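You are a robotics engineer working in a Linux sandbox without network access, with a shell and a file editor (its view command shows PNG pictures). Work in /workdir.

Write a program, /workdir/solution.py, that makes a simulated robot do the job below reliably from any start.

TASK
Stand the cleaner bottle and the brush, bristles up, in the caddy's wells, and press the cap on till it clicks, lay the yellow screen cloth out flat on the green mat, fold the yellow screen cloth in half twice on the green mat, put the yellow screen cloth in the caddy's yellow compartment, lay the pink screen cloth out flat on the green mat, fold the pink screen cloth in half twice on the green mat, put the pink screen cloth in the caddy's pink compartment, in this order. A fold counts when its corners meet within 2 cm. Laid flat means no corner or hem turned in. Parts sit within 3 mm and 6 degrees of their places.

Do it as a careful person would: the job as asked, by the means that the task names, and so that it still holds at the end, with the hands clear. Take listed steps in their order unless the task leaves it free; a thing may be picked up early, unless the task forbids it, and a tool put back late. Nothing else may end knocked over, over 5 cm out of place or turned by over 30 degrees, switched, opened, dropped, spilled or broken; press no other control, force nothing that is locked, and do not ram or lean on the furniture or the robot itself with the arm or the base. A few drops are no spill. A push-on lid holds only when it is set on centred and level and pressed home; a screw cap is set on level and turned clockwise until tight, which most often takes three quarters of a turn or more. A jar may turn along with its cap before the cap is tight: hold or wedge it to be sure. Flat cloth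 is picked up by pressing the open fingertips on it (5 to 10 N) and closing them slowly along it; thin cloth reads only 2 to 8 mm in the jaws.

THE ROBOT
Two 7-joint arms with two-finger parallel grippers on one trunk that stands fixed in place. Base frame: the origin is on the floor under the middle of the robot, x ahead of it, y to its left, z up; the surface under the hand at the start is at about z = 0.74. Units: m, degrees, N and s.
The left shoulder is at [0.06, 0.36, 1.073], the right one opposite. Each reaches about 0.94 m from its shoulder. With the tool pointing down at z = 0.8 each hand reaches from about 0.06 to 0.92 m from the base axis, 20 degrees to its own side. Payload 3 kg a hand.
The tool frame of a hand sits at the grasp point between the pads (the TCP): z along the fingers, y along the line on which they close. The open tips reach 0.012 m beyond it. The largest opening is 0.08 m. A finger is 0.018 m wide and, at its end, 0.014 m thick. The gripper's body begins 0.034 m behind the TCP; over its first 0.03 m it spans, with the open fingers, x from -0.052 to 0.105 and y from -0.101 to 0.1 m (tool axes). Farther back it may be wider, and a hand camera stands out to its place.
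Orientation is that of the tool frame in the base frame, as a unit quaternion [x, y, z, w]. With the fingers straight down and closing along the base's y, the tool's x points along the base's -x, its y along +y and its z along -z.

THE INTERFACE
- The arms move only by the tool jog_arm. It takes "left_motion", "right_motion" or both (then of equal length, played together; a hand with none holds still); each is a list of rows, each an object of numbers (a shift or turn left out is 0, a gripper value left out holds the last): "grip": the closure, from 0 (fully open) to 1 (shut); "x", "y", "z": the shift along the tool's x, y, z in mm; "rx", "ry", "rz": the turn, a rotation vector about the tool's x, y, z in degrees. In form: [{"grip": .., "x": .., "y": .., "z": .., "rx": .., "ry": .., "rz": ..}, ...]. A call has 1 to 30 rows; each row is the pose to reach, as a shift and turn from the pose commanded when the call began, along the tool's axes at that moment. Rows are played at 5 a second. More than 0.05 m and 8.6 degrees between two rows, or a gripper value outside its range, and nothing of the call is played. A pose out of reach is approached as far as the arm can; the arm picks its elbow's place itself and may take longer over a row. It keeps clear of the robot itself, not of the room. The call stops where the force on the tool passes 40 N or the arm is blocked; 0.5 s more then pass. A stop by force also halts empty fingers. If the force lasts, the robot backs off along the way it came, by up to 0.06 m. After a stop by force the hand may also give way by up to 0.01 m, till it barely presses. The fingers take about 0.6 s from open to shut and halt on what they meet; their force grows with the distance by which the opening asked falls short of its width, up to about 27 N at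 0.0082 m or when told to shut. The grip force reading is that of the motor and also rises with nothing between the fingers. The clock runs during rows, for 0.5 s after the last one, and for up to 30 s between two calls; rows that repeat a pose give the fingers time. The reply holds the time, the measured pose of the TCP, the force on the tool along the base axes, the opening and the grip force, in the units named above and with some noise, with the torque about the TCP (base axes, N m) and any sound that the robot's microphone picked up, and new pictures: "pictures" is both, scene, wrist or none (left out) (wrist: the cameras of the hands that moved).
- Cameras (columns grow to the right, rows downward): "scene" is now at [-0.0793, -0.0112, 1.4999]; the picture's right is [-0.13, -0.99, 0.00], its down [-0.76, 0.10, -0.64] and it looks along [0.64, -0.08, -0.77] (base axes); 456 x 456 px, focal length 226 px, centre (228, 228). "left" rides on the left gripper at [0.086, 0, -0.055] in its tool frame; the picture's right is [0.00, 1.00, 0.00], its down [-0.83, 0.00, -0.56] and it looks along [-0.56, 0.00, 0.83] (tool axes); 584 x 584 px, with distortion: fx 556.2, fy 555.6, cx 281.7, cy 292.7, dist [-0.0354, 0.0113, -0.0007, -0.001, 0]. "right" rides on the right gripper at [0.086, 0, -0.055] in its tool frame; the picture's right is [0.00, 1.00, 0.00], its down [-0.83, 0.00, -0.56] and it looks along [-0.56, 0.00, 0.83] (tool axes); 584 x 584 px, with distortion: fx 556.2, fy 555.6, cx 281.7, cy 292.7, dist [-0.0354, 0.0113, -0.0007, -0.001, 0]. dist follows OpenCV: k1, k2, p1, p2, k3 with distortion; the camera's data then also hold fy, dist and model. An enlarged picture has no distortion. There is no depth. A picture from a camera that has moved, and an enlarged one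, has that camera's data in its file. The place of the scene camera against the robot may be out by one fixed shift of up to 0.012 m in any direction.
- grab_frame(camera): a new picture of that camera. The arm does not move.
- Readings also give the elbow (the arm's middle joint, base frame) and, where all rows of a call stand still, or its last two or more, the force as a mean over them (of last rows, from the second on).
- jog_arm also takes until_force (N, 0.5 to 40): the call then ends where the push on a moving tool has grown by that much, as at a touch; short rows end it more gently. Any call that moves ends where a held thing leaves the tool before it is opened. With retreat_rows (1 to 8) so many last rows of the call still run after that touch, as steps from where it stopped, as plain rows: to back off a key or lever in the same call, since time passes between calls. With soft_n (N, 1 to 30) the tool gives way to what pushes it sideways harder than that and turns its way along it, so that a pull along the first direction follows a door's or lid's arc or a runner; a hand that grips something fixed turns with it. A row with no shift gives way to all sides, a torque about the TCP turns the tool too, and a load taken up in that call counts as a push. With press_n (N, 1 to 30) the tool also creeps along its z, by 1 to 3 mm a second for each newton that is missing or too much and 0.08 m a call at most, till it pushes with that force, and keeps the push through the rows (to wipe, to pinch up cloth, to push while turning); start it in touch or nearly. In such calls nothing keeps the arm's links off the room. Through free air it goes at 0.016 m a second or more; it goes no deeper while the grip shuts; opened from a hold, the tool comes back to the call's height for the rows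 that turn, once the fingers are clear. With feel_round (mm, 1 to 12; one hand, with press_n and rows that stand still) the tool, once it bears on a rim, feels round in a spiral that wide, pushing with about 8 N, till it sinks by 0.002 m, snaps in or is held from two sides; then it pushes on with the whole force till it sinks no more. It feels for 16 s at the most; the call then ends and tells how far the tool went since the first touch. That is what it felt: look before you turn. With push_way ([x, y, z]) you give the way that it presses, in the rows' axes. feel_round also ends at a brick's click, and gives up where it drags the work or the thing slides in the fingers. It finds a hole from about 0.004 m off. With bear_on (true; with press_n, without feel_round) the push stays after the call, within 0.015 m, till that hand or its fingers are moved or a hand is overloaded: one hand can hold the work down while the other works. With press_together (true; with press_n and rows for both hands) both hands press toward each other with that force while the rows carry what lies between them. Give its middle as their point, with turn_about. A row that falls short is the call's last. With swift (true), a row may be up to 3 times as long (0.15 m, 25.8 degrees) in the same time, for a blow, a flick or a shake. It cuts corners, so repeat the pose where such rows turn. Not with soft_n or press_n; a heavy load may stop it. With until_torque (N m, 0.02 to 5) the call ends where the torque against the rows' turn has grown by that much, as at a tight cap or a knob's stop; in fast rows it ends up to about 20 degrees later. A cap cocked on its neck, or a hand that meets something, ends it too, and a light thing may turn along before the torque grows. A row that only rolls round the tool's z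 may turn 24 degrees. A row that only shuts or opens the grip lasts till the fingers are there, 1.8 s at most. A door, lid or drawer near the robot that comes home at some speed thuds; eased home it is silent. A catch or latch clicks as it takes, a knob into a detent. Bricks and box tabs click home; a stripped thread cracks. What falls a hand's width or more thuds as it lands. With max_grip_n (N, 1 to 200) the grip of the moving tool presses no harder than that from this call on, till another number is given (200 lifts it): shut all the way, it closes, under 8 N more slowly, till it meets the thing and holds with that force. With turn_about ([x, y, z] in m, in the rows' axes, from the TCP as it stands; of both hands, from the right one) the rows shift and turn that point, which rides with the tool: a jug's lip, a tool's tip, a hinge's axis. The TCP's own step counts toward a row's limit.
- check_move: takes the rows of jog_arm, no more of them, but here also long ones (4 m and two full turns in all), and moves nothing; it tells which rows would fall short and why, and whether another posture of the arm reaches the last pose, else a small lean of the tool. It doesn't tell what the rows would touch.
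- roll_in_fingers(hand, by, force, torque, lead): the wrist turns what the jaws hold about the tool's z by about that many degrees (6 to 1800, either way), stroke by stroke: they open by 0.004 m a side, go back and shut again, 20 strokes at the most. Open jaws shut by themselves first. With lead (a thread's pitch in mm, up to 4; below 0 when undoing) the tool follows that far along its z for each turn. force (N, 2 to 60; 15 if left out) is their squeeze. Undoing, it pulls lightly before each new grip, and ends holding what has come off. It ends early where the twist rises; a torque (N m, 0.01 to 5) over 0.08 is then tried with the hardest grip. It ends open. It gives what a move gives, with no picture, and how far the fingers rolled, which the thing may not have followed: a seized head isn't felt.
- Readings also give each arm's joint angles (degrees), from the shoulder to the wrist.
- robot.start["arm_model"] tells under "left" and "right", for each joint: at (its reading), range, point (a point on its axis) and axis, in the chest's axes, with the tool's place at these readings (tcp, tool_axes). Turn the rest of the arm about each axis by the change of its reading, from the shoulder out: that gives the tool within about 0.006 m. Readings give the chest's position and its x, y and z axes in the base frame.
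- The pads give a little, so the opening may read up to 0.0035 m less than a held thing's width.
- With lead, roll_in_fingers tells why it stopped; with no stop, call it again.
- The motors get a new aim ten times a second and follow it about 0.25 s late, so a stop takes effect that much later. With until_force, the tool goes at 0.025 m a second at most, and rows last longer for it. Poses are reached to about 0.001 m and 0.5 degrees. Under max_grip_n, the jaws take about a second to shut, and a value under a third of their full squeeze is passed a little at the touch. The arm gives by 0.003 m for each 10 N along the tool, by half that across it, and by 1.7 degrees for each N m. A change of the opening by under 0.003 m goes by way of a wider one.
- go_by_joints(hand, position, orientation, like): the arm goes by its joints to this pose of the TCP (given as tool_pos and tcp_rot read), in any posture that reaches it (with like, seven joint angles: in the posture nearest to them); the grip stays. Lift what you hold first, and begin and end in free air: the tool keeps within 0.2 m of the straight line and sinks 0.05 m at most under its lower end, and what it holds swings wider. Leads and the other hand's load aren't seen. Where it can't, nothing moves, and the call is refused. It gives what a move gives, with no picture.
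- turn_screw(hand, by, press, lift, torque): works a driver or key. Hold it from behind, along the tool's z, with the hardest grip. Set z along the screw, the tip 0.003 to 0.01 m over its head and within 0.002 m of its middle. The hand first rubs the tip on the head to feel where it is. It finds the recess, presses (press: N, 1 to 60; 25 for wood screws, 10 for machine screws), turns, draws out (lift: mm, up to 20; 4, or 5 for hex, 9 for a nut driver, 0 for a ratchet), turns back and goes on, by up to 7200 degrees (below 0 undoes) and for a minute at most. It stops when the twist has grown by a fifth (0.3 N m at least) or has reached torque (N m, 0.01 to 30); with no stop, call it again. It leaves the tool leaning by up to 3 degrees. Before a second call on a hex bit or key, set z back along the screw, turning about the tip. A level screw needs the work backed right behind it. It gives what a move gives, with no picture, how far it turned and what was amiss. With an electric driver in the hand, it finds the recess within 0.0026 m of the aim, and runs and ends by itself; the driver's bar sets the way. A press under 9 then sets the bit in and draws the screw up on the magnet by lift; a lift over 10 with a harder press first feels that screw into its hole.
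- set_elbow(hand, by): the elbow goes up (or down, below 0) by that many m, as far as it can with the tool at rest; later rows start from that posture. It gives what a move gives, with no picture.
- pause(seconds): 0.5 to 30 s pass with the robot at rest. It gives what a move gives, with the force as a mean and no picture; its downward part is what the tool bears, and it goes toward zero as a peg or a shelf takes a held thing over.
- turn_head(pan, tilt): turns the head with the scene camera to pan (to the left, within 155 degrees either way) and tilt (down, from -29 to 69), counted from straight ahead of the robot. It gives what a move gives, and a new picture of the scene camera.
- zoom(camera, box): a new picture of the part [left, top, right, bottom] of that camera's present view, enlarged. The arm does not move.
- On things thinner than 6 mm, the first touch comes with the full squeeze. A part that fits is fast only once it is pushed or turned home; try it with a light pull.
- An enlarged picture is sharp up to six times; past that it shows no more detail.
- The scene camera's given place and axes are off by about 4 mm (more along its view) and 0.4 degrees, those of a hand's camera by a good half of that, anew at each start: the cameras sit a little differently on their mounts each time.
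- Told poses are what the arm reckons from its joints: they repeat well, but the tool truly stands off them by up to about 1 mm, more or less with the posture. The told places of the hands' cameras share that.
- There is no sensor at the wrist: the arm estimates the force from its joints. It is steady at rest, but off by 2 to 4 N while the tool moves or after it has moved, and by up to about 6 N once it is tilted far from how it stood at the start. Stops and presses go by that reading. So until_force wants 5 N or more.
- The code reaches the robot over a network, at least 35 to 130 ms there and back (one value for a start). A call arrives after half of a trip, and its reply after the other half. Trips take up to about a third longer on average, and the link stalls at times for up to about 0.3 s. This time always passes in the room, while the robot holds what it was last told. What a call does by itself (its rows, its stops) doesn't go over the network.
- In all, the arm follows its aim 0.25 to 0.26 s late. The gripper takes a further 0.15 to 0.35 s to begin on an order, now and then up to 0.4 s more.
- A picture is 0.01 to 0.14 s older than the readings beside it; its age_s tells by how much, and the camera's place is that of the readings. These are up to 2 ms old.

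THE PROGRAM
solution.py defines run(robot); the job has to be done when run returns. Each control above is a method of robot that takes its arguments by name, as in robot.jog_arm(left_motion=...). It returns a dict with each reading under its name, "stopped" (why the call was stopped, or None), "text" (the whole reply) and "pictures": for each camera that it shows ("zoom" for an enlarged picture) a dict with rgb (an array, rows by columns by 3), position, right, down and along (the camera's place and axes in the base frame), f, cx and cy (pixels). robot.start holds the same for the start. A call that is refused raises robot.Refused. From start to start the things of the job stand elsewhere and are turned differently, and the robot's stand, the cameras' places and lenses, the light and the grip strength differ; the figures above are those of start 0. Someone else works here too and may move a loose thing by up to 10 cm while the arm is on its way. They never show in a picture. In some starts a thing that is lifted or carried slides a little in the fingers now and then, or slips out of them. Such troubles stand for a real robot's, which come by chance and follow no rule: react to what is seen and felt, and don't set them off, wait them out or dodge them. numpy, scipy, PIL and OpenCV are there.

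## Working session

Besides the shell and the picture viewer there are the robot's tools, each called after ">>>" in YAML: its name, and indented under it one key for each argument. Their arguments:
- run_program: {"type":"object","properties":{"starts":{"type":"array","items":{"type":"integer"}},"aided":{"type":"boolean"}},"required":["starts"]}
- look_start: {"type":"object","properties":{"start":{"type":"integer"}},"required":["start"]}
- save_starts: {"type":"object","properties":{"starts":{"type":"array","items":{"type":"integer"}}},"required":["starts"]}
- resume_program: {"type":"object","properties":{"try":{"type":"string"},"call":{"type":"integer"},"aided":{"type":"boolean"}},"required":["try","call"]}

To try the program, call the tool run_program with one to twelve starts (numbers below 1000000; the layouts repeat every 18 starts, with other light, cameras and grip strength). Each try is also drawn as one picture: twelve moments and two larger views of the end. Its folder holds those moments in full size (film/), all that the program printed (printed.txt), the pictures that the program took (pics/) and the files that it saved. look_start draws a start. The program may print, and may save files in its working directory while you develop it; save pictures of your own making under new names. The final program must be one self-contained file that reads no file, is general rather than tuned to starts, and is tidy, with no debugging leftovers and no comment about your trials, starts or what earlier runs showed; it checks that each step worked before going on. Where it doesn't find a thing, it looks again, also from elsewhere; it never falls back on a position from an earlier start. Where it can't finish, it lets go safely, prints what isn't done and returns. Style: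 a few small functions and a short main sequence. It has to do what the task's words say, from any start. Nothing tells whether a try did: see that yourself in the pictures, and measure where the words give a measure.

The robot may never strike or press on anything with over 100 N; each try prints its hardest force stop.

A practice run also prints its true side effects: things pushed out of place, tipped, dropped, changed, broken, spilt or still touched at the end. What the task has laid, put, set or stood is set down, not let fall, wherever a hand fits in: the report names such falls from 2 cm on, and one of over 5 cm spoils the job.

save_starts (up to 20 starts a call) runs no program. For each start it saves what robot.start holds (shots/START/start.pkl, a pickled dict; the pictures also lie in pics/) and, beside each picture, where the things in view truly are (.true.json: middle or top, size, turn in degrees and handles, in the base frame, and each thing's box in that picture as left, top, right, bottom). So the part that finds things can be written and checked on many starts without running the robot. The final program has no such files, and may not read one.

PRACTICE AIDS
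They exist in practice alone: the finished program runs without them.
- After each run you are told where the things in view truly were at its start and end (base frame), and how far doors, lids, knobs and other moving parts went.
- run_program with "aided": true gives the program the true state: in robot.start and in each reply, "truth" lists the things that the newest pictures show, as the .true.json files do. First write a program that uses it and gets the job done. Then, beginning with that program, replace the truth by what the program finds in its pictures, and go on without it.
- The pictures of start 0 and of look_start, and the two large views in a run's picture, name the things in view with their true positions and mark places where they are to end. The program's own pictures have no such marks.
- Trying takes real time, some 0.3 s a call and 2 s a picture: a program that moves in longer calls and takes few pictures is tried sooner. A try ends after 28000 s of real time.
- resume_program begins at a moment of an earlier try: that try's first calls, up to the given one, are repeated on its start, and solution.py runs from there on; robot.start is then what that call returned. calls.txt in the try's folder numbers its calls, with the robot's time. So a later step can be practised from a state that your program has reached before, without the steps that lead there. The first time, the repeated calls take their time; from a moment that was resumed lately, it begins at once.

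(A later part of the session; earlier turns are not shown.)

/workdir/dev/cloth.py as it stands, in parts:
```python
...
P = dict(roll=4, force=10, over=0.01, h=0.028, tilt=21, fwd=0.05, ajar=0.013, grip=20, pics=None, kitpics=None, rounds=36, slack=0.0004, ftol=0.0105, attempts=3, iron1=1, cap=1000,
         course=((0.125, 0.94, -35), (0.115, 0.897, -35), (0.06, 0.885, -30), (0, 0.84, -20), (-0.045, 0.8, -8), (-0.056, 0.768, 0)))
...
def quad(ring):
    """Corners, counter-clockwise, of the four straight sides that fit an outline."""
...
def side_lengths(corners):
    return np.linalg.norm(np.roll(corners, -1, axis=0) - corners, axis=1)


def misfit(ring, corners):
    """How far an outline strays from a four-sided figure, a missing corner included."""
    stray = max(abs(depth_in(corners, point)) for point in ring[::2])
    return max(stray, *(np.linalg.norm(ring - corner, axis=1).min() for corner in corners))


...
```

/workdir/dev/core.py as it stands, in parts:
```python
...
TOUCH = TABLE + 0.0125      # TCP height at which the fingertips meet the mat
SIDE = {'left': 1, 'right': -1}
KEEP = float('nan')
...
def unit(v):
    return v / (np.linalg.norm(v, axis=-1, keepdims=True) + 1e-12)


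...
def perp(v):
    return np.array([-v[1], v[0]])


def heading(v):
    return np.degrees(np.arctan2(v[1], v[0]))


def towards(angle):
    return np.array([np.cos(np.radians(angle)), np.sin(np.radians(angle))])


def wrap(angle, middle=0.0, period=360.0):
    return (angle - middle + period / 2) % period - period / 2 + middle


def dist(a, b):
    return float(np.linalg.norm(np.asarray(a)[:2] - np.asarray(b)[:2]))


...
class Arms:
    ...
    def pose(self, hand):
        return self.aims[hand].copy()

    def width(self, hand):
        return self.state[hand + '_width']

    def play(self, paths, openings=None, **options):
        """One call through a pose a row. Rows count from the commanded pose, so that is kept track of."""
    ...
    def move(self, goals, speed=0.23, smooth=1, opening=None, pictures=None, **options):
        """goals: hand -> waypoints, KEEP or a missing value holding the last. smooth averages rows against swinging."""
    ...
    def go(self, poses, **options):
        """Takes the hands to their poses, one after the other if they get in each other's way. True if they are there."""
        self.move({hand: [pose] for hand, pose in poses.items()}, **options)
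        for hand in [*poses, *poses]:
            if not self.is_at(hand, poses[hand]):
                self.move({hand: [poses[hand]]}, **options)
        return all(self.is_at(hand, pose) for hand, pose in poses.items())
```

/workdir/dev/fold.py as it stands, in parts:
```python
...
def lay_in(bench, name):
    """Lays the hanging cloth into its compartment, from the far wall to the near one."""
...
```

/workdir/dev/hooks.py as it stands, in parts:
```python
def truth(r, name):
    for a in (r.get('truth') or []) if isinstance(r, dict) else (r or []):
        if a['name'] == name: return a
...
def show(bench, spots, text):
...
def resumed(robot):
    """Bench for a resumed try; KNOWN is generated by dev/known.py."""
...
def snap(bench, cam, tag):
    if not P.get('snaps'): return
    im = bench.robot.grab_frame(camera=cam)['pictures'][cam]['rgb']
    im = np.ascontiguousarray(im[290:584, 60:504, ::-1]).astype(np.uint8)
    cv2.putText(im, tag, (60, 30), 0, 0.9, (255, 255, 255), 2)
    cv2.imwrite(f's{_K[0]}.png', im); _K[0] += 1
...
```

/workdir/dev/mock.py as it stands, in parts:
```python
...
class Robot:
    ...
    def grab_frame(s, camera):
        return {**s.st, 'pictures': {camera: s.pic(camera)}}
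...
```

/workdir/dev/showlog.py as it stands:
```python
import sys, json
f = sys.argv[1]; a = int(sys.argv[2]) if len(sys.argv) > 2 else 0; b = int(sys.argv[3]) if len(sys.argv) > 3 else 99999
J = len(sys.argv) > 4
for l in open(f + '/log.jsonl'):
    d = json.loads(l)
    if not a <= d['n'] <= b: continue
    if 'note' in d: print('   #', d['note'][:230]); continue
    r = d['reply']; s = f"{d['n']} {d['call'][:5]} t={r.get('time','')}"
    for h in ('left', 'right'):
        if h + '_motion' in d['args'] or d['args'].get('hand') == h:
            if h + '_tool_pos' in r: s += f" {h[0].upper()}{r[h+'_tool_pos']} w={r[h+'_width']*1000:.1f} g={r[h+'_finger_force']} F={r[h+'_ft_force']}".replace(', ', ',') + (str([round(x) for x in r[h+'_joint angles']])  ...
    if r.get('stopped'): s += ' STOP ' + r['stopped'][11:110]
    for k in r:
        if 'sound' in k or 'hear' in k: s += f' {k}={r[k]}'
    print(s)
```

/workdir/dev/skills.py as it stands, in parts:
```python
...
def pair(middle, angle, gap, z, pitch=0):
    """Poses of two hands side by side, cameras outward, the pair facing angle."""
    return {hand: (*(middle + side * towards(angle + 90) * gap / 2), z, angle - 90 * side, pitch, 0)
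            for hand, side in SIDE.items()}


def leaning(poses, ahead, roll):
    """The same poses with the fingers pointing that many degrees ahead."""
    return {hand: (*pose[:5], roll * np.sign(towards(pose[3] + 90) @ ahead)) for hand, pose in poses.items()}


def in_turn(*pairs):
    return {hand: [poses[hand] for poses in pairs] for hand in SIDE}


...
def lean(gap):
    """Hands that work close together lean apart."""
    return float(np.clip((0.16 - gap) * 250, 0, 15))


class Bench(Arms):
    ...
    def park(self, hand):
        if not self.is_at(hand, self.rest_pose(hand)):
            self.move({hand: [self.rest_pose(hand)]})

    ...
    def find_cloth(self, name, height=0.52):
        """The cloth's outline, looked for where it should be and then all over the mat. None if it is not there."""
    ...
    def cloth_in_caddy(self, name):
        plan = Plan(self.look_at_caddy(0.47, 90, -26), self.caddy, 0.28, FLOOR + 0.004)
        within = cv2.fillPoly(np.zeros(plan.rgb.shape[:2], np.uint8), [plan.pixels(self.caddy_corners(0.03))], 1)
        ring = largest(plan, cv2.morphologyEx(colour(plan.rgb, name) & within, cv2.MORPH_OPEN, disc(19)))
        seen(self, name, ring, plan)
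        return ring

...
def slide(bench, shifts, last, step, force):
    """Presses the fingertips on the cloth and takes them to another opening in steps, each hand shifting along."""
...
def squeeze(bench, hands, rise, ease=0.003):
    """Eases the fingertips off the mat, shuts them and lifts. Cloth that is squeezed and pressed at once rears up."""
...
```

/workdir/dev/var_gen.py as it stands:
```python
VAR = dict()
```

```bash
cd /workdir/dev; sed -n 128,210p skills.py; cat hooks.py logger.py; cat h9.py; cat var.sh mk2.sh snaps.py
```

```text
    def rest_pose(self, hand):
        y = self.room()[1] - 0.2 if hand == 'right' else max(self.room()[1] + 0.35, 0.3)
        return (0.53, y, 1.03, -90 * SIDE[hand], 0, 0)

    def park(self, hand):
        if not self.is_at(hand, self.rest_pose(hand)):
            self.move({hand: [self.rest_pose(hand)]})

    def untwist(self):
        """Sets right an empty arm whose elbow has wandered aside, before it meets a joint's limit or the other arm."""
        for hand in SIDE:
            joints, pose = self.state[hand + '_joint angles'], self.rest_pose(hand)
            if abs(joints[2]) > 25 or joints[3] < 20:
                self.move({hand: [(KEEP, KEEP, max(self.pose(hand)[2], 1.0))]})
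                try:
                    self.state = self.robot.go_by_joints(hand=hand, position=[float(v) for v in pose[:3]], like=ELBOW_UP,
                                                         orientation=attitude(*pose[3:]).as_quat().tolist())
                except self.robot.Refused as why:
                    note(self, 'REFUSED', hand, joints, why)
                self.aims[hand] = self.measured(hand)

    def outline_in(self, pic, name, centre):
        """The largest outline of a colour on the mat to the left of the caddy."""
        self.plan = plan = Plan(pic, centre, 0.36, TABLE + 0.002)
        bounds = [(self.mat[0] - 0.03, self.caddy[1]), (self.mat[1] + 0.1, self.mat[2] + 0.03)]
        within = cv2.rectangle(np.zeros(plan.rgb.shape[:2], np.uint8), *plan.pixels(bounds).tolist(), 1, -1)
        cv2.fillPoly(within, [plan.pixels(self.caddy_corners(-0.005))], 0)
        return largest(plan, cv2.morphologyEx(colour(plan.rgb, name), cv2.MORPH_CLOSE, np.ones((3, 3), np.uint8)) & within)

    def cloth_outline(self, name, centre, height):
        """The cloth's outline as the left hand's camera sees it from above, and whether it is seen whole."""
        views = [view_pose(centre + 0.1 * height * towards(yaw), height, yaw) for yaw in (-90, -115, -140, -165)]
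        self.untwist()
        self.move({'left': [min(views, key=lambda view: max(strain('left', view), -0.04))], 'right': [self.rest_pose('right')]},
                  opening=0.08, pictures='wrist')
        pic = self.picture('left')
        ring = self.outline_in(pic, name, centre)
        if ring is None:
            return None, False
        u, v = project(pic, np.c_[ring, np.full(len(ring), TABLE)]).T
        across = abs(u - pic['cx'])
        return ring, not np.any((across > 274) | (v < 6) | (v > 576) | ((v > 420) & (across > 188)))

    def find_cloth(self, name, height=0.52):
        """The cloth's outline, looked for where it should be and then all over the mat. None if it is not there."""
        near, right, left = self.room()
        others = [np.array([x, y]) for y in (left, right + 0.1) for x in (near + 0.28, near + 0.1)]
        centre = self.places[name]
        for _ in range(7):
            ring, whole = self.cloth_outline(name, np.array([np.clip(centre[0], 0.42, 0.74), centre[1]]), height)
            if whole or ring is None and not others:
                break
            centre, height = others.pop(0) if ring is None else (ring.min(axis=0) + ring.max(axis=0)) / 2, 0.58
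        if ring is not None:
            self.places[name] = ring.mean(axis=0)
            seen(self, name, ring)
        return ring

    def cloth_in_caddy(self, name):
        plan = Plan(self.look_at_caddy(0.47, 90, -26), self.caddy, 0.28, FLOOR + 0.004)
        within = cv2.fillPoly(np.zeros(plan.rgb.shape[:2], np.uint8), [plan.pixels(self.caddy_corners(0.03))], 1)
        ring = largest(plan, cv2.morphologyEx(colour(plan.rgb, name) & within, cv2.MORPH_OPEN, disc(19)))
        seen(self, name, ring, plan)
        return ring

    def on_mat(self, points, margin):
        return all(self.mat[0] - margin < x < self.mat[1] + margin and y < self.mat[2] + margin for x, y in points)

    def can_pinch(self, hand, spot):
        fingers = [spot.at + towards(spot.across) * offset for offset in (-0.04, 0, 0.04)]
        blocks = [self.caddy_corners(0.008)] + ([] if self.other is None else [self.other])
        return (in_reach(hand, spot.at) and in_reach(hand, spot.at + spot.shift) and self.on_mat(fingers, 0.014)
                and all(depth_in(block, finger) < -0.012 for block in blocks for finger in fingers))

    def can_hold(self, spots):
        left, right = spots['left'].at, spots['right'].at
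        angle, gap = pair_angle(left, right), dist(left, right)
        yaws = [wrap(spots[hand].across + 90, angle - 90 * side, 180) for hand, side in SIDE.items()]
        twist = max(abs(yaw - angle + 90 * side) for yaw, side in zip(yaws, SIDE.values()))
        return (abs(angle) < (62 if gap > 0.2 else 50) and gap > 0.095 + 0.002 * twist
                and all(abs(yaw + 80 * side) < 90 for yaw, side in zip(yaws, SIDE.values()))
                and all(self.can_pinch(hand, spot) for hand, spot in spots.items()))


def truth(r, name):
    for a in (r.get('truth') or []) if isinstance(r, dict) else (r or []):
        if a['name'] == name: return a
def note(bench, *a):
    bench.robot.note(*a)
_S = {'n': 0}
def seen(bench, name, ring, plan=None):
    if ring is None: return
    show(bench, {}, '')
    plan, found = plan or bench.plan, tips(ring)
    im = np.ascontiguousarray(plan.rgb[..., ::-1])
    px = lambda p: tuple(int(v) for v in plan.pixels(np.asarray(p)[:2])[0])
    for q in ring[::2]: cv2.circle(im, px(q), 0, (255, 255, 255), -1)
    t = truth(bench.robot.last_truth, name + ' screen cloth')
    if t:
        for k in t['own_corners']: cv2.circle(im, px(k), 6, (0, 0, 255), 2)
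    for tip in found:
        if tip.corner > 0.2: cv2.putText(im, f'{tip.corner:.1f}', px(tip.at), 0, 0.7, (255, 255, 255), 2)
    Q = quad(ring)
    D = t and sorted(round(1000 * np.linalg.norm(np.subtract(a, b))) for a, b in combinations(t['own_corners'], 2))
    bench.robot.note('shape', _S['n'], name, t and t['lies_open'], D, (side_lengths(Q) * 1000).round().astype(int).tolist(), round(misfit(ring, Q) * 1000))
    _S.update(im=im, px=px, name=name, c=(ring.min(0) + ring.max(0)) / 2, txt=f"{t['lies_open'] if t else ''} a{area(ring) / SIZE ** 2:.2f} m{misfit(ring, Q) * 1000:.0f}")
    bench.robot.note('seen', _S['n'], name, _S['txt'], t and t['own_corners'], side_lengths(Q).round(3).tolist(), round(bench.state['time']))
    np.save(f'ring{_S["n"]}.npy', ring)
def show(bench, spots, text):
    if 'im' not in _S: return
    im, px = _S.pop('im'), _S['px']
    for h, s in spots.items():
        d = towards(s.across) * 0.028
        cv2.line(im, px(s.at - d), px(s.at + d), (255, 0, 0) if h == 'left' else (255, 255, 0), 4)
    u, v = np.clip(px(_S['c']), 240, im.shape[0] - 240)
    im = np.ascontiguousarray(im[v - 240:v + 240, u - 240:u + 240][::-1, ::-1]) if False else np.ascontiguousarray(im[v - 240:v + 240, u - 240:u + 240])
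    cv2.putText(im, _S['txt'] + ' ' + text, (5, 470), 0, 0.9, (255, 255, 255), 2)
    cv2.imwrite(f'o{_S["n"]}.jpg', im)
    bench.robot.note('act', _S['n'], text)
    _S['n'] += 1
MATS = {0:(.657,-.225),1:(.557,-.075),2:(.657,-.175),3:(.607,-.075),4:(.607,-.125),5:(.707,-.075),6:(.657,-.125),7:(.507,-.075),8:(.657,-.175),9:(.607,-.125),10:(.607,-.025),11:(.607,-.125),12:(.657,-.025),13:(.707,-.075),14:(.557,-.075),15:(.657,-.075),16:(.607,-.025),17:(.557,-.175)}
def resumed(robot):
    """Bench for a resumed try; KNOWN is generated by dev/known.py."""
    robot = Logged(robot); bench = Bench(robot)
    p = np.r_[robot.start['left_tool_pos'], robot.start['right_tool_pos'], robot.start['time'] * 0.01]
    k = min(KNOWN, key=lambda k: np.abs(np.array(k['key']) - p).sum())
    mx, my = MATS[k['start'] % 18]
    bench.mat = (mx - 0.25, mx + 0.25, my + 0.585); bench.caddy = np.array([*k['caddy'][:2], k['caddy'][2] + 90])
    bench.errors = {h: np.array(e) for h, e in k['errors'].items()}
    note(bench, 'errors', k['errors']); note(bench, 'caddy', k['caddy'])
    return robot, bench, k['start'], k['tag']

NAMES = {'bottle': 'screen cleaner bottle', 'brush': 'dusting brush', 'cap': 'bottle cap'}
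def check(bench, tag, found):
    o = []
    for k, foot in found.items():
        t = truth(bench.robot.last_truth, NAMES[k])
        o.append(f"{k} {((foot[:2] - t['centre'][:2]) * 1000).round(1).tolist()} z{t['foot_top_z'][0]} t{t['tilt']}" if t else f'{k} {foot.round(3).tolist()}')
    c = truth(bench.robot.last_truth, 'cleaning caddy')
    if c and tag == 'survey': o.append(f"caddy {((bench.caddy - (*c['centre'][:2], c['yaw'] + 90)) * (1000, 1000, 1)).round(1).tolist()}")
    note(bench, tag, ' '.join(o))

def dump(bench):
    if bench.errors and 'dumped' not in _S:
        _S['dumped'] = 1
        note(bench, 'errors', {h: e.round(5).tolist() for h, e in bench.errors.items()}); note(bench, 'mat', np.round(bench.mat, 3).tolist())

_K = [0]
def snap(bench, cam, tag):
    if not P.get('snaps'): return
    im = bench.robot.grab_frame(camera=cam)['pictures'][cam]['rgb']
    im = np.ascontiguousarray(im[290:584, 60:504, ::-1]).astype(np.uint8)
    cv2.putText(im, tag, (60, 30), 0, 0.9, (255, 255, 255), 2)
    cv2.imwrite(f's{_K[0]}.png', im); _K[0] += 1
_R = []
def draw(bench):
    if not P.get('draw'): return
    if not _R: _R.append(np.random.default_rng(int(abs(bench.robot.start['left_tool_pos'][0] * 1e5 + bench.robot.start['right_tool_pos'][1] * 1e4))))
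    V = {k: v[_R[0].integers(len(v))] for k, v in P['draw'].items()}
    P.update(V); note(bench, 'draw', _json.dumps(V))

import json as _json, time as _time
class Logged:
    """Development wrapper: writes every call and reply to log.jsonl."""
    def __init__(self, robot):
        self._r = robot; self.start = robot.start; self.Refused = robot.Refused
        self._f = open('log.jsonl', 'w'); self._n = 0; self._t = 0; self.last_truth = robot.start.get('truth')
    def note(self, *a):
        self._f.write(_json.dumps({'note': ' '.join(str(x) for x in a), 'n': self._n}) + '\n'); self._f.flush()
    def __getattr__(self, name):
        fn = getattr(self._r, name)
        def call(**kw):
            if self._t > P['cap']: P['cap'] = 1e9; raise Failed('time cap')
            r = fn(**kw); self._t = r.get('time', self._t)
            self._n += 1
            if r.get('truth'): self.last_truth = r['truth']
            d = {k: v for k, v in r.items() if k not in ('pictures', 'truth', 'arm_model')}
            if r.get('truth'): d['truth'] = [t for t in r['truth'] if 'shirt' not in t['name']]
            a = {k: (v if not k.endswith('_motion') else [len(v), v[-1]]) for k, v in kw.items()}
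            self._f.write(_json.dumps({'n': self._n, 'call': name, 'args': a, 'reply': d, 'pics': list(r.get('pictures') or {})}, default=lambda o: np.asarray(o).tolist()) + '\n'); self._f.flush()
            return r
        return call

def layout(robot):
    L = {0: [0.689, -0.432], 1: [0.597, -0.235], 2: [0.675, -0.334], 3: [0.591, -0.241], 4: [0.638, -0.298], 5: [0.726, -0.244], 6: [0.636, -0.284], 7: [0.521, -0.233], 8: [0.7, -0.334], 9: [0.605, -0.295], 10: [0.677, -0.184], 11: [0.591, -0.297], 12: [0.635, -0.235], 13: [0.727, -0.235], 14: [0.576, -0.256], 15: [0.693, -0.237], 16: [0.58, -0.187], 17: [0.58, -0.352]}
    c = [a for a in robot.start['truth'] if a['name'] == 'cleaning caddy'][0]['centre'][:2]
    return min(L, key=lambda i: abs(L[i][0] - c[0]) + abs(L[i][1] - c[1]))

def now(bench, tag):
    bench.robot.grab_frame(camera='scene')
    K = np.array(truth(bench.robot.last_truth, 'yellow screen cloth')['own_corners'])
    print(tag, max(round(1000 * np.linalg.norm(K[i] - K[j])) for i, j in combinations(range(4), 2)), str(((K - K.mean(0)) * 1000).round().astype(int).tolist()).replace(' ', ''), bench.width('right'))

def run(robot):
    robot, bench, start, tag = resumed(robot); name = 'yellow'
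    P.update(snaps=1); bench.places[name] = np.array([0.5, 0.0]); ahead = crease = np.array([-1.0, 0])
    V = dict(dict(iron=((0.008, 0.025), (0.018, 0.014)), depth=0.036, span=0.05, roll=4, force=5, last=0.012, ease=0.002, pitch=-12, stow=0), **VAR); print(VAR)
    base = {hand: bench.pose(hand) for hand in SIDE}
    bench.move({hand: [()] for hand in SIDE}, opening=0.001)
    bench.move({hand: [(*(p[:2] + ahead * x), TOUCH + z) for x, z in V['iron']] for hand, p in base.items()}, speed=0.04)
    bench.move({hand: [(KEEP, KEEP, TOUCH + 0.03)] for hand in SIDE}); snap(bench, 'left', 'ironed'); now(bench, 'ironed')
    bench.move({hand: [(KEEP, KEEP, TOUCH + 0.08)] for hand in SIDE})
    corners = quad(bench.find_cloth(name, 0.45)); print(side_lengths(corners).round(3))
    k = max(range(4), key=lambda k: (corners[k] + corners[(k + 1) % 4]) @ crease)
    middle, ahead = (corners[k] + corners[(k + 1) % 4]) / 2, -perp(unit(corners[(k + 1) % 4] - corners[k]))
    yaw = wrap(heading(ahead) + 90, 80, 180)
    at = middle + ahead * (V['span'] / 2 - V['depth'])
    bench.park('left')
    bench.go({'right': (*at, TOUCH + 0.1, yaw, V['pitch'], V['roll'] * np.sign(towards(yaw - 90) @ ahead))}, opening=V['span'], max_grip_n=200)
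    if V['force']:
        bench.move({'right': [(*at, TOUCH + 0.014)]})
        slide(bench, {'right': -ahead * (V['span'] - V['last']) / 2}, V['last'], 0.004, V['force']); snap(bench, 'right', 'slid')
    else:
        bench.move({'right': [(*at, TOUCH + V['z'])]}); snap(bench, 'right', 'down')
        n = 8; p = bench.pose('right'); end = np.r_[middle - ahead * V['to'], TOUCH + V.get('z1', V['z']), p[3:]]
        bench.play({'right': [p + (end - p) * min(i / n, 1) for i in range(n + 2)]}, {'right': list(np.linspace(V['span'], V['last'], n + 1)[1:])}); snap(bench, 'right', 'slid')
    squeeze(bench, ['right'], 0.004, V['ease']); snap(bench, 'right', f"w{bench.width('right') * 1000:.1f}")
    bench.move({'right': [(*(middle - ahead * 0.07), 0.85, KEEP, KEEP, 0), (*(middle - ahead * 0.12), 0.93)]}, speed=0.1, smooth=3); snap(bench, 'right', 'hang'); now(bench, 'hang')
    if V['stow']:
        lay_in(bench, name); now(bench, 'laid'); ring = bench.cloth_in_caddy(name); print(side_lengths(quad(ring)).round(3), misfit(ring, quad(ring))); show(bench, {}, '')
#!/bin/bash
# var.sh "dict(...)" experiment.py
cd /workdir/dev; echo "
VAR = $1" > var_gen.py; ./mk2.sh known_gen.py var_gen.py $2
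#!/bin/bash
cd /workdir/dev; cat core.py cam.py things.py cloth.py skills.py fold.py kit.py logger.py hooks.py "$@" > ../solution.py; python3 -m py_compile ../solution.py; date
import sys, glob, cv2, numpy as np
rows = []
for run in sys.argv[1:]:
    fs = sorted(glob.glob(f'/workdir/runs/{run}*/s*.png'), key=lambda f: int(f.split('/s')[-1][:-4]))
    ims = [cv2.resize(cv2.imread(f), (266, 176), interpolation=cv2.INTER_AREA) for f in fs]
    ims += [np.zeros_like(ims[0])] * (-len(ims) % 5)
    rows += [np.hstack(ims[i:i + 5]) for i in range(0, len(ims), 5)]
cv2.imwrite('/workdir/view/a.png', np.vstack(rows))
```

```bash
cd /workdir/dev; cat kit.py things.py
```

```text
# ---------------------------------------------------------------- bottle, brush and cap

HOVER = FLOOR + 0.155       # TCP height from which the fingers clear every part
VIEWS = ((0.44, 90, -10), (0.36, 50, 8), (0.36, 115, 8), (0.4, 10, -10))       # height, yaw, pitch
ASIDE = sorted((0.0027 * (i * towards(0) + j * towards(60)) for i, j in product(range(-2, 3), repeat=2)), key=np.linalg.norm)


def height_of(part):
    return part.sections[-1][2] / 1000


def in_well(bench, part, place):
    return dist(place, bench.well(part)) < 0.012


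def parts_seen(bench, pic):
    """The parts that stand upright, by name."""
    found, behind = {}, []
    for part in (BOTTLE, BRUSH, CAP):
        shapes = [part, sunk(part)] if part.well else [part]
        sights = [sight(pic, shape, bench.caddy, behind) for shape in shapes]
        sights = [s for s, shape in zip(sights, shapes) if s and s.match > 0.6
                  and (not part.well or (shape is not part) == in_well(bench, part, s.foot))]
        if sights:
            found[part.name] = sights[0].foot
            behind.append(painted(pic, part, sights[0].foot, UP))
    check(bench, 'parts', found)
    bench.places.update(found)
    return found


def survey(bench, wanted):
    """Looks over the caddy, from one side after another until the wanted part is seen. Gives its place."""
    for view in VIEWS:
        found = parts_seen(bench, bench.look_at_caddy(*view))
        if wanted.name in found:
            return found[wanted.name]
    raise Failed(f'the {wanted.name} is not to be seen standing')


def others_than(bench, part):
    """Place and top of the other tall parts."""
    return [(bench.places[other.name][:2], FLOOR + height_of(other)) for other in (BOTTLE, BRUSH)
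            if other is not part and other.name in bench.places]


def free_yaw(bench, part, place):
    """The hand's heading that keeps it clear of taller parts, and its fingers of the caddy's walls."""
    z = place[2] + part.grip_height
    taller = [at - place[:2] for at, top in others_than(bench, part) if top > z + 0.025]
    walls = [in_caddy(bench.caddy, rectangle(middle, 0.096, 0.094)) for middle in COMPARTMENTS.values() if z < RIM + 0.015]

    def clearance(yaw):
        ahead, across = towards(yaw), towards(yaw + 90)
        gaps = [max(way @ ahead - 0.052, -way @ ahead - 0.105, abs(way @ across) - 0.101) - 0.013 for way in taller]
        gaps += [abs(depth_in(wall, place[:2] + across * offset)) - 0.012 for wall in walls for offset in (-0.03, 0.03)]
        return min(gaps + [0.02]) - abs(yaw - 90) * 1e-5
    return max(range(0, 161, 10), key=clearance)


def held(bench):
    return bench.width('right') > 0.008


def take(bench, part):
    """Takes a standing part from above, after a last look from close by. True if it is in the fingers."""
    for _ in range(3):
        place = bench.places[part.name]
        bench.move({'right': [(*place[:2], HOVER, free_yaw(bench, part, place), 0, 0)]}, opening=0.08, pictures='wrist')
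        if part.name not in parts_seen(bench, balanced(bench.picture('right'), bench.caddy)):
            return False
        if dist(place, bench.places[part.name]) < 0.015:
            break
    place = bench.places[part.name]
    reply = bench.move({'right': [(*place[:2], HOVER - 0.005), (*place[:2], FLOOR + part.grip_height)]},
                       speed=0.1, opening=part.grip_width + 0.018)
    if not reply['stopped']:
        bench.move({'right': [()]}, opening=0, max_grip_n=200)
    if abs(bench.width('right') - part.grip_width) < 0.006:
        return True
    let_go(bench, part)
    return False


def let_go(bench, part):
    bench.move({'right': [()]}, opening=part.grip_width + 0.018)
    bench.move({'right': [(KEEP, KEEP, max(HOVER, bench.pose('right')[2] + 0.04))]})


def carry(bench, part, goal, over):
    """Brings the held part over the goal, its foot just above the height over and the parts on its way."""
    way = np.linspace(bench.pose('right')[:2], goal[:2], 20)
    tops = [top for at, top in others_than(bench, part) if np.linalg.norm(way - at, axis=1).min() < 0.06]
    z = max(over, *tops, RIM) + 0.014 + part.grip_height
    bench.move({'right': [(KEEP, KEEP, z), (*goal[:2], z, free_yaw(bench, part, goal))]}, speed=0.12, smooth=2, pictures=P['kitpics'])


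def lower(bench, part, z):
    """Lowers the held part until it bears on something. Gives how far its foot then is above z."""
    bench.move({'right': [(KEEP, KEEP, z + part.grip_height - 0.003)]}, speed=0.025, until_force=6)
    note(bench, 'lowered', round(bench.pose('right')[2] - part.grip_height - z, 4), bench.state.get('heard'))
    return bench.pose('right')[2] - part.grip_height - z


def fit(bench, part, goal, over, sits):
    """Tries the held part at the goal and round about it until it sits; else it is put back. Then it is let go."""
    origin, done = bench.places[part.name], False
    carry(bench, part, goal, over)
    for aside in ASIDE[:19 if part.well else 7]:
        if not held(bench):
            break
        if aside.any():
            z = max(bench.pose('right')[2], over + part.grip_height) + 0.006
            bench.move({'right': [(KEEP, KEEP, z), goal[:2] + aside]}, speed=0.05)
        done = held(bench) and sits(lower(bench, part, goal[2]))
        if done:
            break
    if held(bench) and not done:
        carry(bench, part, origin, over)
        lower(bench, part, FLOOR)
    let_go(bench, part)
    return done


def stand_in_well(bench, part):
    for _ in range(6):
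        if in_well(bench, part, survey(bench, part)):
            return
        if take(bench, part):
            fit(bench, part, np.r_[bench.well(part), FLOOR], RIM, lambda gap: gap < 0.02 and held(bench))
    raise Failed(f'the {part.name} does not go into its well')


def press_cap_on(bench):
    def clicks(_):
        if 'snap' not in bench.sounds and held(bench):
            bench.play({'right': [bench.pose('right')] * 5}, press_n=25, feel_round=5)
            note(bench, 'felt', round(bench.pose('right')[2] - CAP.grip_height - FLOOR - 0.09, 4), bench.state.get('heard'))
        return 'snap' in bench.sounds

    for _ in range(5):
        survey(bench, CAP)
        bench.sounds = ''
        if take(bench, CAP) and fit(bench, CAP, bench.places['bottle'] + UP * 0.09, FLOOR + height_of(BOTTLE), clicks):
            return
    raise Failed('the cap does not click on')


# ---------------------------------------------------------------- finding the mat, the caddy and its parts

FLOOR, RIM = TABLE + 0.004, TABLE + 0.036       # of the caddy
COMPARTMENTS = {'yellow': (-0.097, 0.0275), 'pink': (0.097, 0.0275)}        # in the caddy's own axes

# sections: heights and radii in mm from the bottom up, and whether the section shows the colour
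Part = namedtuple('Part', 'name colour sections grip_height grip_width well')
BOTTLE = Part('bottle', 'blue', [(1, 18, 28, 18, 1), (28, 18, 66, 18, 0), (66, 18, 80, 18, 1), (80, 18, 91, 12, 1),
                                 (91, 10, 102, 10, 0), (102, 6.5, 118, 6.5, 0)], 0.1045, 0.02, (-0.08, -0.097))
BRUSH = Part('brush', 'wood', [(1, 14, 52, 14, 1), (52, 14, 65, 14, 0), (65, 12, 93, 15, 0)], 0.064, 0.028, (0.03, -0.097))
CAP = Part('cap', 'blue', [(0, 13.2, 32.5, 13.2, 1)], 0.022, 0.0265, None)

Sighting = namedtuple('Sighting', 'foot axis match')
UP = np.array([0.0, 0.0, 1.0])


def mat_bounds(pic, centre, half):
    """Near, far and left edge of as much of the mat as a picture shows."""
    plan = Plan(pic, centre, half, step=half / 300)
    mask = cv2.morphologyEx(colour(plan.rgb, 'green'), cv2.MORPH_CLOSE, np.ones((5, 5), np.uint8))
    points = plan.points(np.argwhere(cv2.morphologyEx(mask, cv2.MORPH_OPEN, np.ones((5, 5), np.uint8)))[:, ::-1])
    if len(points) * plan.step ** 2 < 0.05:
        return None
    return np.array([*np.percentile(points[:, 0], [0.5, 99.5]), np.percentile(points[:, 1], 99.7)])


def in_caddy(caddy, points):
    """Base frame places of points given in the axes of a caddy at (x, y, angle)."""
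    return caddy[:2] + np.asarray(points) @ np.array([towards(caddy[2]), towards(caddy[2] + 90)])


def rectangle(middle, half_x, half_y):
    return np.asarray(middle) + np.array([(-1, -1), (1, -1), (1, 1), (-1, 1)]) * (half_x, half_y)


def printed_frame(name, margin=0.0):
    corners = rectangle(COMPARTMENTS[name], 0.0815 + margin, 0.079 + margin)
    return np.linspace(corners, np.roll(corners, -1, axis=0), 30, endpoint=False).reshape(-1, 2)


def caddy_pose(pic, centre, half):
    """The caddy's (x, y, angle) by the coloured frames on its floor, and how well they match, from 0 to 1."""
    plan = Plan(pic, centre, half, FLOOR, half / 250)
    masks = {name: colour(plan.rgb, name).astype(np.float32) for name in COMPARTMENTS}

    def match(poses, blurred):
        total = 0
        for name, mask in blurred.items():
            for margin, weight in ((0, 0.5), (0.013, -0.5)):
                cells = (poses[:, None, :2] + in_caddy(np.r_[0, 0, poses[0, 2]], printed_frame(name, margin)) - plan.origin) / plan.step
                total = total + weight * map_coordinates(mask, cells.transpose(2, 0, 1), order=1).mean(axis=1)
        return total

    def blur(width):
        return {name: cv2.GaussianBlur(mask, (0, 0), width / plan.step) for name, mask in masks.items()}

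    coarse, fine = blur(0.005), blur(0.003)
    grid = np.stack(np.meshgrid(*[np.arange(0.1 - half, half - 0.1, 0.012)] * 2), axis=-1).reshape(-1, 2) + centre[:2]
    grid = grid[match_seeds(plan, masks, grid)]
    if not len(grid):
        return None, 0.0
    poses = [np.c_[grid, np.full(len(grid), angle)] for angle in range(-40, 41, 4)]
    start = np.vstack(poses)[np.argmax(np.concatenate([match(batch, coarse) for batch in poses]))]
    best = descend(lambda pose: -match(pose[None], fine)[0], start, [0.004, 0.004, 1.5])
    return best, float(match(best[None], masks)[0])


def match_seeds(plan, masks, grid):
    """Which places have both colours close by."""
    u, v = plan.pixels(grid).T
    return np.all([cv2.distanceTransform((mask == 0).astype(np.uint8), cv2.DIST_L2, 3)[v, u] * plan.step < 0.05
                   for mask in masks.values()], axis=0)


def descend(cost, start, steps):
    simplex = np.vstack([np.zeros(len(steps)), np.eye(len(steps))])
    found = minimize(lambda x: cost(start + x * steps), simplex[0], method='Nelder-Mead',
                     options={'initial_simplex': simplex, 'xatol': 0.02, 'fatol': 1, 'maxfev': 150})
    return start + found.x * steps


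def balanced(pic, caddy):
    """The picture with its colours scaled so that the caddy is a middle grey."""
    points = in_caddy(caddy, list(product(np.linspace(-0.19, 0.19, 30), np.linspace(-0.12, 0.12, 20))))
    pixels = project(pic, np.c_[points, np.full(len(points), FLOOR)]).astype(int)
    u, v = pixels[np.all((pixels >= 0) & (pixels < len(pic['rgb'])), axis=1)].T
    grey = np.median(pic['rgb'][v, u] if len(u) > 20 else pic['rgb'].reshape(-1, 3), axis=0)
    return {**pic, 'rgb': pic['rgb'] * (110 / (grey + 1))}


def sunk(part):
    """What shows of a part that stands in its well."""
    depth = (RIM - FLOOR) * 1000
    return part._replace(sections=[(max(low, depth), *rest) for low, *rest in part.sections if rest[1] > depth])


def painted(pic, part, foot, axis):
    """The part as the camera would see it: 2 where it has its colour, 1 elsewhere on it."""
    side = unit(np.cross(axis, [0.3, 0.5, 0.1]))
    angles = np.linspace(0, 2 * np.pi, 20, endpoint=False)[:, None]
    circle = np.cos(angles) * side + np.sin(angles) * np.cross(axis, side)
    rings = np.array([section[:4] for section in part.sections]).reshape(-1, 2, 1, 1) / 1000
    pixels = project(pic, foot + rings[:, 0] * axis + rings[:, 1] * circle).reshape(len(part.sections), -1, 2)
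    image = np.zeros(pic['rgb'].shape[:2], np.uint8)
    for section, points in zip(part.sections, pixels):
        cv2.fillConvexPoly(image, cv2.convexHull(np.round(points * 16).astype(np.int32)), 1 + section[4], shift=4)
    return image


def agreement(mask, image):
    """From 0 to 1: how well the coloured pixels on and around a painted part agree with it."""
    x, y, width, height = cv2.boundingRect(image)
    window = np.s_[max(y - 8, 0):y + height + 8, max(x - 8, 0):x + width + 8]
    mask, image = mask[window] > 0, image[window]
    around = (cv2.dilate(image, np.ones((13, 13), np.uint8)) > 0) & (image == 0)
    return np.sum(mask & (image == 2)) / (np.sum(image == 2) + np.sum(mask & around) + 50)


def sight(pic, part, near, behind=(), base=FLOOR):
    """Where a part stands in a picture. behind: painted things of the same colour, to be left out."""
    mask = cv2.morphologyEx(colour(pic['rgb'], part.colour), cv2.MORPH_OPEN, np.ones((3, 3), np.uint8))
    for image in behind:
        mask[cv2.dilate(image, np.ones((9, 9), np.uint8)) > 0] = 0
    stats, middles = cv2.connectedComponentsWithStats(mask)[2:]
    blobs = [middles[i] for i in 1 + np.argsort(-stats[1:, cv2.CC_STAT_AREA])[:30]]
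    blobs = [blob for blob in blobs if dist(on_plane(pic, blob, base)[0], near) < 0.4][:4]
    heights = [(low + high) / 2000 for low, _, high, _, coloured in part.sections if coloured]
    seeds = [on_plane(pic, blob, base + height)[0] for blob in blobs for height in heights]

    def cost(place):
        return -agreement(mask, painted(pic, part, np.r_[place, base], UP))
    found = [descend(cost, seed, [0.004, 0.004]) for seed in sorted(seeds, key=cost)[:2]]
    return max((Sighting(np.r_[place, base], UP, -cost(place)) for place in found), key=lambda s: s.match, default=None)
```

```bash
cd /workdir; dev/var.sh "dict(iron=((0.008, 0.025), (0.023, 0.008), (0.024, 0.008)), depth=0.025, span=0.044, stow=1)" h9.py
```

```text
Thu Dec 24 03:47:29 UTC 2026
```

>>> resume_program:
  try: "runs/050_start3"
  call: 73
  aided: true

```text
start 3: the program ran to its end; ended at 215 s after 25 calls; force stops 0; side effects: none; picture: runs/053_start3/film.png
truly, at the start (base frame, m): cleaning caddy middle [0.591, -0.241, 0.758], turned -90.0 degrees; screen cleaner bottle middle [0.541, -0.241, 0.803], turned -90.0 degrees; dusting brush middle [0.641, -0.181, 0.791], turned -90.0 degrees; bottle cap middle [0.446, -0.176, 0.76], turned 90.0 degrees; yellow screen cloth middle [0.489, 0.358, 0.758], its own corners [[0.429, 0.288, 0.741], [0.477, 0.364, 0.741], [0.534, 0.458, 0.741], [0.571, 0.385, 0.753]], 21% lying open; green mat top [0.607, -0.075, 0.74], turned -90.0 degrees; caddy's yellow compartment top [0.494, -0.214, 0.744], turned -90.0 degrees; pink screen cloth middle [0.725, 0.354, 0.761], its own corners [[0.634, 0.305, 0.741], [0.67, 0.413, 0.742], [0.682, 0.453, 0.769], [0.799, 0.278, 0.767]], 27% lying open; caddy's pink compartment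 top [0.688, -0.214, 0.744], turned -90.0 degrees; orange t-shirt middle [0.57, -0.547, 0.793], its own corners (two of the hem, then the upper outer ends) [[0.691, -0.526, 0.795], [0.687, -0.591, 0.79], [0.6, -0.618, 0.791], [0.605, -0.475, 0.793]], the middle of its top edge [0.696, -0.547, 0.789], 28% lying open; folded orange t-shirt middle [0.58, -0.553, 0.771], turned -89.0 degrees; folded orange t-shirt middle [0.588, -0.548, 0.75], turned -91.0 degrees
truly, at the end (base frame, m): cleaning caddy middle [0.591, -0.241, 0.758], turned -90.0 degrees; screen cleaner bottle middle [0.477, -0.294, 0.762], turned 90.0 degrees; dusting brush middle [0.657, -0.225, 0.758], turned -166.0 degrees; bottle cap middle [0.419, -0.163, 0.76], turned 83.0 degrees; yellow screen cloth middle [0.491, -0.201, 0.752], its own corners [[0.567, -0.136, 0.746], [0.557, -0.138, 0.745], [0.506, -0.118, 0.745], [0.572, -0.139, 0.747]], 25% lying open; green mat top [0.607, -0.075, 0.74], turned -90.0 degrees; caddy's yellow compartment top [0.494, -0.214, 0.744], turned -90.0 degrees; pink screen cloth middle [0.752, 0.434, 0.756], its own corners [[0.713, 0.381, 0.741], [0.729, 0.419, 0.741], [0.765, 0.501, 0.743], [0.765, 0.44, 0.798]], 17% lying open; caddy's pink compartment top [0.688, -0.214, 0.744], turned -90.0 degrees; orange t-shirt middle [0.57, -0.547, 0.793], its own corners (two of the hem, then the upper outer ends) [[0.691, -0.526, 0.795], [0.687, -0.591, 0.79], [0.6, -0.618, 0.791], [0.605, -0.475, 0.793]], the middle of its top edge [0.696, -0.547, 0.789], 28% lying open
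{'iron': ((0.008, 0.025), (0.023, 0.008), (0.024, 0.008)), 'depth': 0.025, 'span': 0.044, 'stow': 1}
ironed 17 [[3,-2,0],[-9,2,-1],[0,2,1],[7,-4,1]] 0.0
[0.152 0.149 0.15  0.157]
hang 70 [[-12,-4,-15],[-11,-2,-9],[26,13,40],[-2,-7,-17]] 0.0034
laid 69 [[16,-3,0],[7,-5,-1],[-44,15,-1],[21,-6,1]] 0.0303
[0.146 0.17  0.142 0.147] 0.018980136207494447
[ WARN:0@99.581] global loadsave.cpp:1063 imwrite_ Unsupported depth image for selected encoder is fallbacked to CV_8U.
```

```bash
cd /workdir; python3 dev/snaps.py 053
```

```text
(no output)
```

View /workdir/view/a.png

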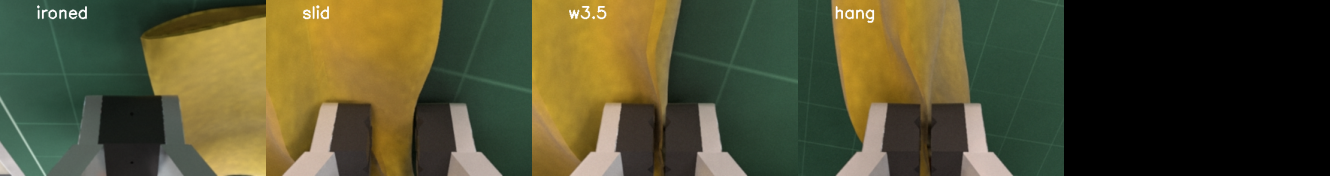

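```bash
cd /workdir; sed -n 66,75p runs/050_start3/calls.txt | cut -c1-160; python3 dev/showlog.py runs/050_start3 10 18 | cut -c1-260; cat dev/known.py; cat dev/known_gen.py | cut -c1-600; cat dev/h8.py
```

```text
66 160.2 s grab_frame
67 161.4 s jog_arm
68 163.1 s jog_arm
69 163.2 s grab_frame
70 167.5 s jog_arm
71 171.2 s jog_arm
72 174.5 s jog_arm
73 175.2 s jog_arm
74 177.8 s jog_arm
75 179.7 s jog_arm
10 jog_a t=161.4 L[0.5278,0.1383,0.7581] w=20.2 g=0.5 F=[-0.7,0.1,1.7]
11 jog_a t=163.1 L[0.5275,0.1385,0.7585] w=5.1 g=22.9 F=[-0.2,0.8,1.3]
12 grab_ t=
   # held 0.0051 0.0047 0 [-1.0, -0.0]
13 jog_a t=167.5 L[0.6604,0.0569,0.9195] w=4.9 g=23.1 F=[-0.9,0.6,0.2] R[0.6602,-0.0566,0.9181] w=4.7 g=19.6 F=[-0.4,1.8,0.7]
14 jog_a t=171.2 L[0.4624,0.0562,0.7646] w=6.1 g=25.6 F=[2.4,0.7,10.8] R[0.4597,-0.0556,0.759] w=4.9 g=20.2 F=[2.4,-0.5,3.0]
15 jog_a t=174.5 L[0.4627,0.0562,0.7674] w=70.2 g=0.1 F=[0.5,0.2,0.2] R[0.4594,-0.0562,0.7578] w=69.7 g=0.1 F=[-0.6,-1.1,0.6]
16 jog_a t=175.2 L[0.4607,0.0568,0.7877] w=70.2 g=0.0 F=[0.7,0.5,0.2] R[0.4591,-0.0566,0.7849] w=69.7 g=0.0 F=[-1.6,0.7,0.8]
17 jog_a t=177.8 L[0.4602,0.0564,0.7878] w=0.0 g=5.3 F=[-0.2,1.4,1.0]
18 jog_a t=179.7 L[0.4336,0.0567,0.7603] w=0.0 g=5.0 F=[0.1,-0.9,0.9]
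"""known.py run:start:call[:tag] ... -> dev/known_gen.py"""
import sys, json, re
out = []
for i, a in enumerate(sys.argv[1:]):
    run, s, call = a.split(':')[:3]
    L = [json.loads(l) for l in open(f'/workdir/runs/{run}_start{s}/log.jsonl')]
    total = len([l for l in open(f'/workdir/runs/{run}_start{s}/calls.txt') if re.match(r'\s*\d', l)])
    R = [d for d in L if 'reply' in d]
    n = total if call == 'end' else int(call)
    r = R[n - (total - len(R)) - 1]['reply']
    errors = eval([d['note'] for d in L if d.get('note', '').startswith('errors')][0][7:])
    cad = [d['note'] for d in L if d.get('note', '').startswith('caddy')]
    if cad: caddy = eval(cad[0][6:])
    else:
        t = [t for d in R for t in d['reply'].get('truth', []) if t['name'] == 'cleaning caddy'][0]; caddy = t['centre'][:2] + [t['yaw']]
    out.append(dict(start=int(s), tag=i, key=r['left_tool_pos'] + r['right_tool_pos'] + [r['time'] * 0.01], errors=errors, caddy=caddy))
    print(f'runs/{run}_start{s}', n, r['time'])
open('/workdir/dev/known_gen.py', 'w').write('\nKNOWN = ' + repr(out) + '\n')

KNOWN = [{'start': 3, 'tag': 0, 'key': [0.5782, 0.0276, 1.0993, 0.449, -0.2728, 1.0296, 1.44], 'errors': {'left': [0.00114, -0.00069, 0.00375, -0.00418, -0.00355, 0.00323], 'right': [0.00334, -0.00495, 0.00205, -0.00455, -0.00458, -0.00069]}, 'caddy': [0.591, -0.241, -90.0]}]

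def spread_now(bench):
    K = np.array(truth(bench.robot.last_truth, 'yellow screen cloth')['own_corners'])
    return max(round(1000 * np.linalg.norm(K[i] - K[j])) for i, j in combinations(range(4), 2))

def run(robot):
    robot, bench, start, tag = resumed(robot); name = 'yellow'
    P.update(snaps=1); bench.places[name] = np.array([0.57, 0.1])
    P.update(VAR[0]); fold_again(bench, name, quad(bench.find_cloth(name, 0.45)), towards(-45))
    corners, crease = quad(np.load(f'ring{_S["n"]}.npy')), np.array([-1.0, 0])
    print('folded', spread_now(bench))
    for V in VAR[1:]:
        V = dict(dict(depth=0.025, span=0.044, roll=4, force=5, last=0.012, ease=0.002, pitch=-12, stay=1), **V)
        k = max(range(4), key=lambda k: (corners[k] + corners[(k + 1) % 4]) @ crease)
        middle, ahead = (corners[k] + corners[(k + 1) % 4]) / 2, -perp(unit(corners[(k + 1) % 4] - corners[k]))
        yaw = wrap(heading(ahead) + 90, 80, 180)
        at = middle + ahead * (V['span'] / 2 - V['depth'])
        bench.park('left')
        bench.go({'right': (*at, TOUCH + 0.1, yaw, V['pitch'], V['roll'] * np.sign(towards(yaw - 90) @ ahead))}, opening=V['span'], max_grip_n=200)
        bench.move({'right': [(*at, TOUCH + 0.014)]})
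        snap(bench, 'right', 'before')
        slide(bench, {'right': -ahead * V['stay'] * (V['span'] - V['last']) / 2}, V['last'], 0.004, V['force']); snap(bench, 'right', 'slid')
        squeeze(bench, ['right'], 0.004, V['ease']); w = bench.width('right'); snap(bench, 'right', f'w{w * 1000:.1f}')
        p = bench.pose('right')
        bench.move({'right': [(KEEP, KEEP, TOUCH + 0.03)]}, speed=0.06); snap(bench, 'right', 'up'); w2 = bench.width('right')
        print(V, w, w2)
        if w2 > 0.003:
            bench.move({'right': [(*(middle - ahead * 0.07), 0.85, KEEP, KEEP, 0), (*(middle - ahead * 0.12), 0.93)]}, speed=0.1, smooth=3, pictures='wrist')
            print('hang', spread_now(bench)); bench.look = None
            lay_in(bench, name); ring = bench.cloth_in_caddy(name); print('stowed', spread_now(bench), side_lengths(quad(ring)).round(3), misfit(ring, quad(ring))); show(bench, {}, '')
            break
```

```bash
cd /workdir; cat > dev/h11.py <<'EOF'

def now(bench, tag):
    bench.robot.grab_frame(camera='scene')
    K = np.array(truth(bench.robot.last_truth, 'yellow screen cloth')['own_corners'])
    print(tag, max(round(1000 * np.linalg.norm(K[i] - K[j])) for i, j in combinations(range(4), 2)), str(((K[:, :2] - (0.6, 0.06)) * 1000).round().astype(int).tolist()).replace(' ', ''), bench.width('right'),
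          [round(bench.state[h + '_ft_force'][2]) for h in SIDE])
def both(bench, tag):
    snap(bench, 'left', tag); snap(bench, 'right', tag); now(bench, tag)

def run(robot):
    robot, bench, start, tag = resumed(robot); name = 'yellow'
    P.update(snaps=1); bench.places[name] = np.array([0.5, 0.0]); ahead = crease = np.array([-1.0, 0])
    V = dict(dict(descent=((0.16, 0.87), (0.03, 0.775), (0, TOUCH + 0.012)), lean=0, open=0.02, shift=0.0, then=(), depth=0.025, span=0.044, roll=4, force=5, last=0.012, ease=0.002, pitch=-12, stow=0, grasp=1), **VAR); print(VAR)
    gap = dist(bench.pose('left'), bench.pose('right')); end = (bench.pose('left')[:2] + bench.pose('right')[:2]) / 2 + ahead * 0.2
    def at(back, z, roll=0): return leaning(pair(end - ahead * back, 0, gap, z, lean(gap)), -ahead, roll)
    bench.move(in_turn(*[at(back, z, V['lean'] * (z < 0.8)) for back, z in V['descent']]), speed=0.1, smooth=4); both(bench, 'down')
    back, z = V['descent'][-1]
    a, b = at(back, z, V['lean']), at(back - V['shift'], z, V['lean'])
    bench.play({h: [np.add(a[h], np.subtract(b[h], a[h]) * t) for t in (0, 0, 0.5, 1, 1, 1)] for h in SIDE}, dict.fromkeys(SIDE, [V['open']] * 6)); both(bench, 'open')
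    for bk, zz in V['then']: bench.move(in_turn(at(bk, TOUCH + zz, V['lean'])), speed=0.04)
    bench.move({hand: [(KEEP, KEEP, TOUCH + 0.035)] for hand in SIDE}, speed=0.05); both(bench, 'up')
    bench.move({hand: [(KEEP, KEEP, TOUCH + 0.08)] for hand in SIDE})
    if not V['grasp']: return
    corners = quad(bench.find_cloth(name, 0.45)); print(side_lengths(corners).round(3)); now(bench, 'left')
    k = max(range(4), key=lambda k: (corners[k] + corners[(k + 1) % 4]) @ crease)
    middle, ahead = (corners[k] + corners[(k + 1) % 4]) / 2, -perp(unit(corners[(k + 1) % 4] - corners[k]))
    yaw = wrap(heading(ahead) + 90, 80, 180)
    at = middle + ahead * (V['span'] / 2 - V['depth'])
    bench.park('left')
    bench.go({'right': (*at, TOUCH + 0.1, yaw, V['pitch'], V['roll'] * np.sign(towards(yaw - 90) @ ahead))}, opening=V['span'], max_grip_n=200)
    if V['force']:
        bench.move({'right': [(*at, TOUCH + 0.014)]}); snap(bench, 'right', 'down')
        slide(bench, {'right': -ahead * (V['span'] - V['last']) / 2}, V['last'], 0.004, V['force']); snap(bench, 'right', 'slid')
    else:
        bench.move({'right': [(*at, TOUCH + V['z'])]}); snap(bench, 'right', 'down')
        n = 8; p = bench.pose('right'); end = np.r_[middle - ahead * V['to'], TOUCH + V.get('z1', V['z']), p[3:]]
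        bench.play({'right': [p + (end - p) * min(i / n, 1) for i in range(n + 2)]}, {'right': list(np.linspace(V['span'], V['last'], n + 1)[1:])}); snap(bench, 'right', 'slid')
    squeeze(bench, ['right'], 0.004, V['ease']); snap(bench, 'right', f"w{bench.width('right') * 1000:.1f}")
    bench.move({'right': [(*(middle - ahead * 0.07), 0.85, KEEP, KEEP, 0), (*(middle - ahead * 0.12), 0.93)]}, speed=0.1, smooth=3); snap(bench, 'right', 'hang'); now(bench, 'hang')
    if V['stow']:
        lay_in(bench, name); now(bench, 'laid'); ring = bench.cloth_in_caddy(name); print(side_lengths(quad(ring)).round(3), misfit(ring, quad(ring))); show(bench, {}, '')
EOF
dev/var.sh "dict(open=0.018, force=0, z=0.005, depth=0.022, span=0.034, to=0.005, roll=0)" h11.py
```

```text
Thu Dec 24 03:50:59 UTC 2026
```

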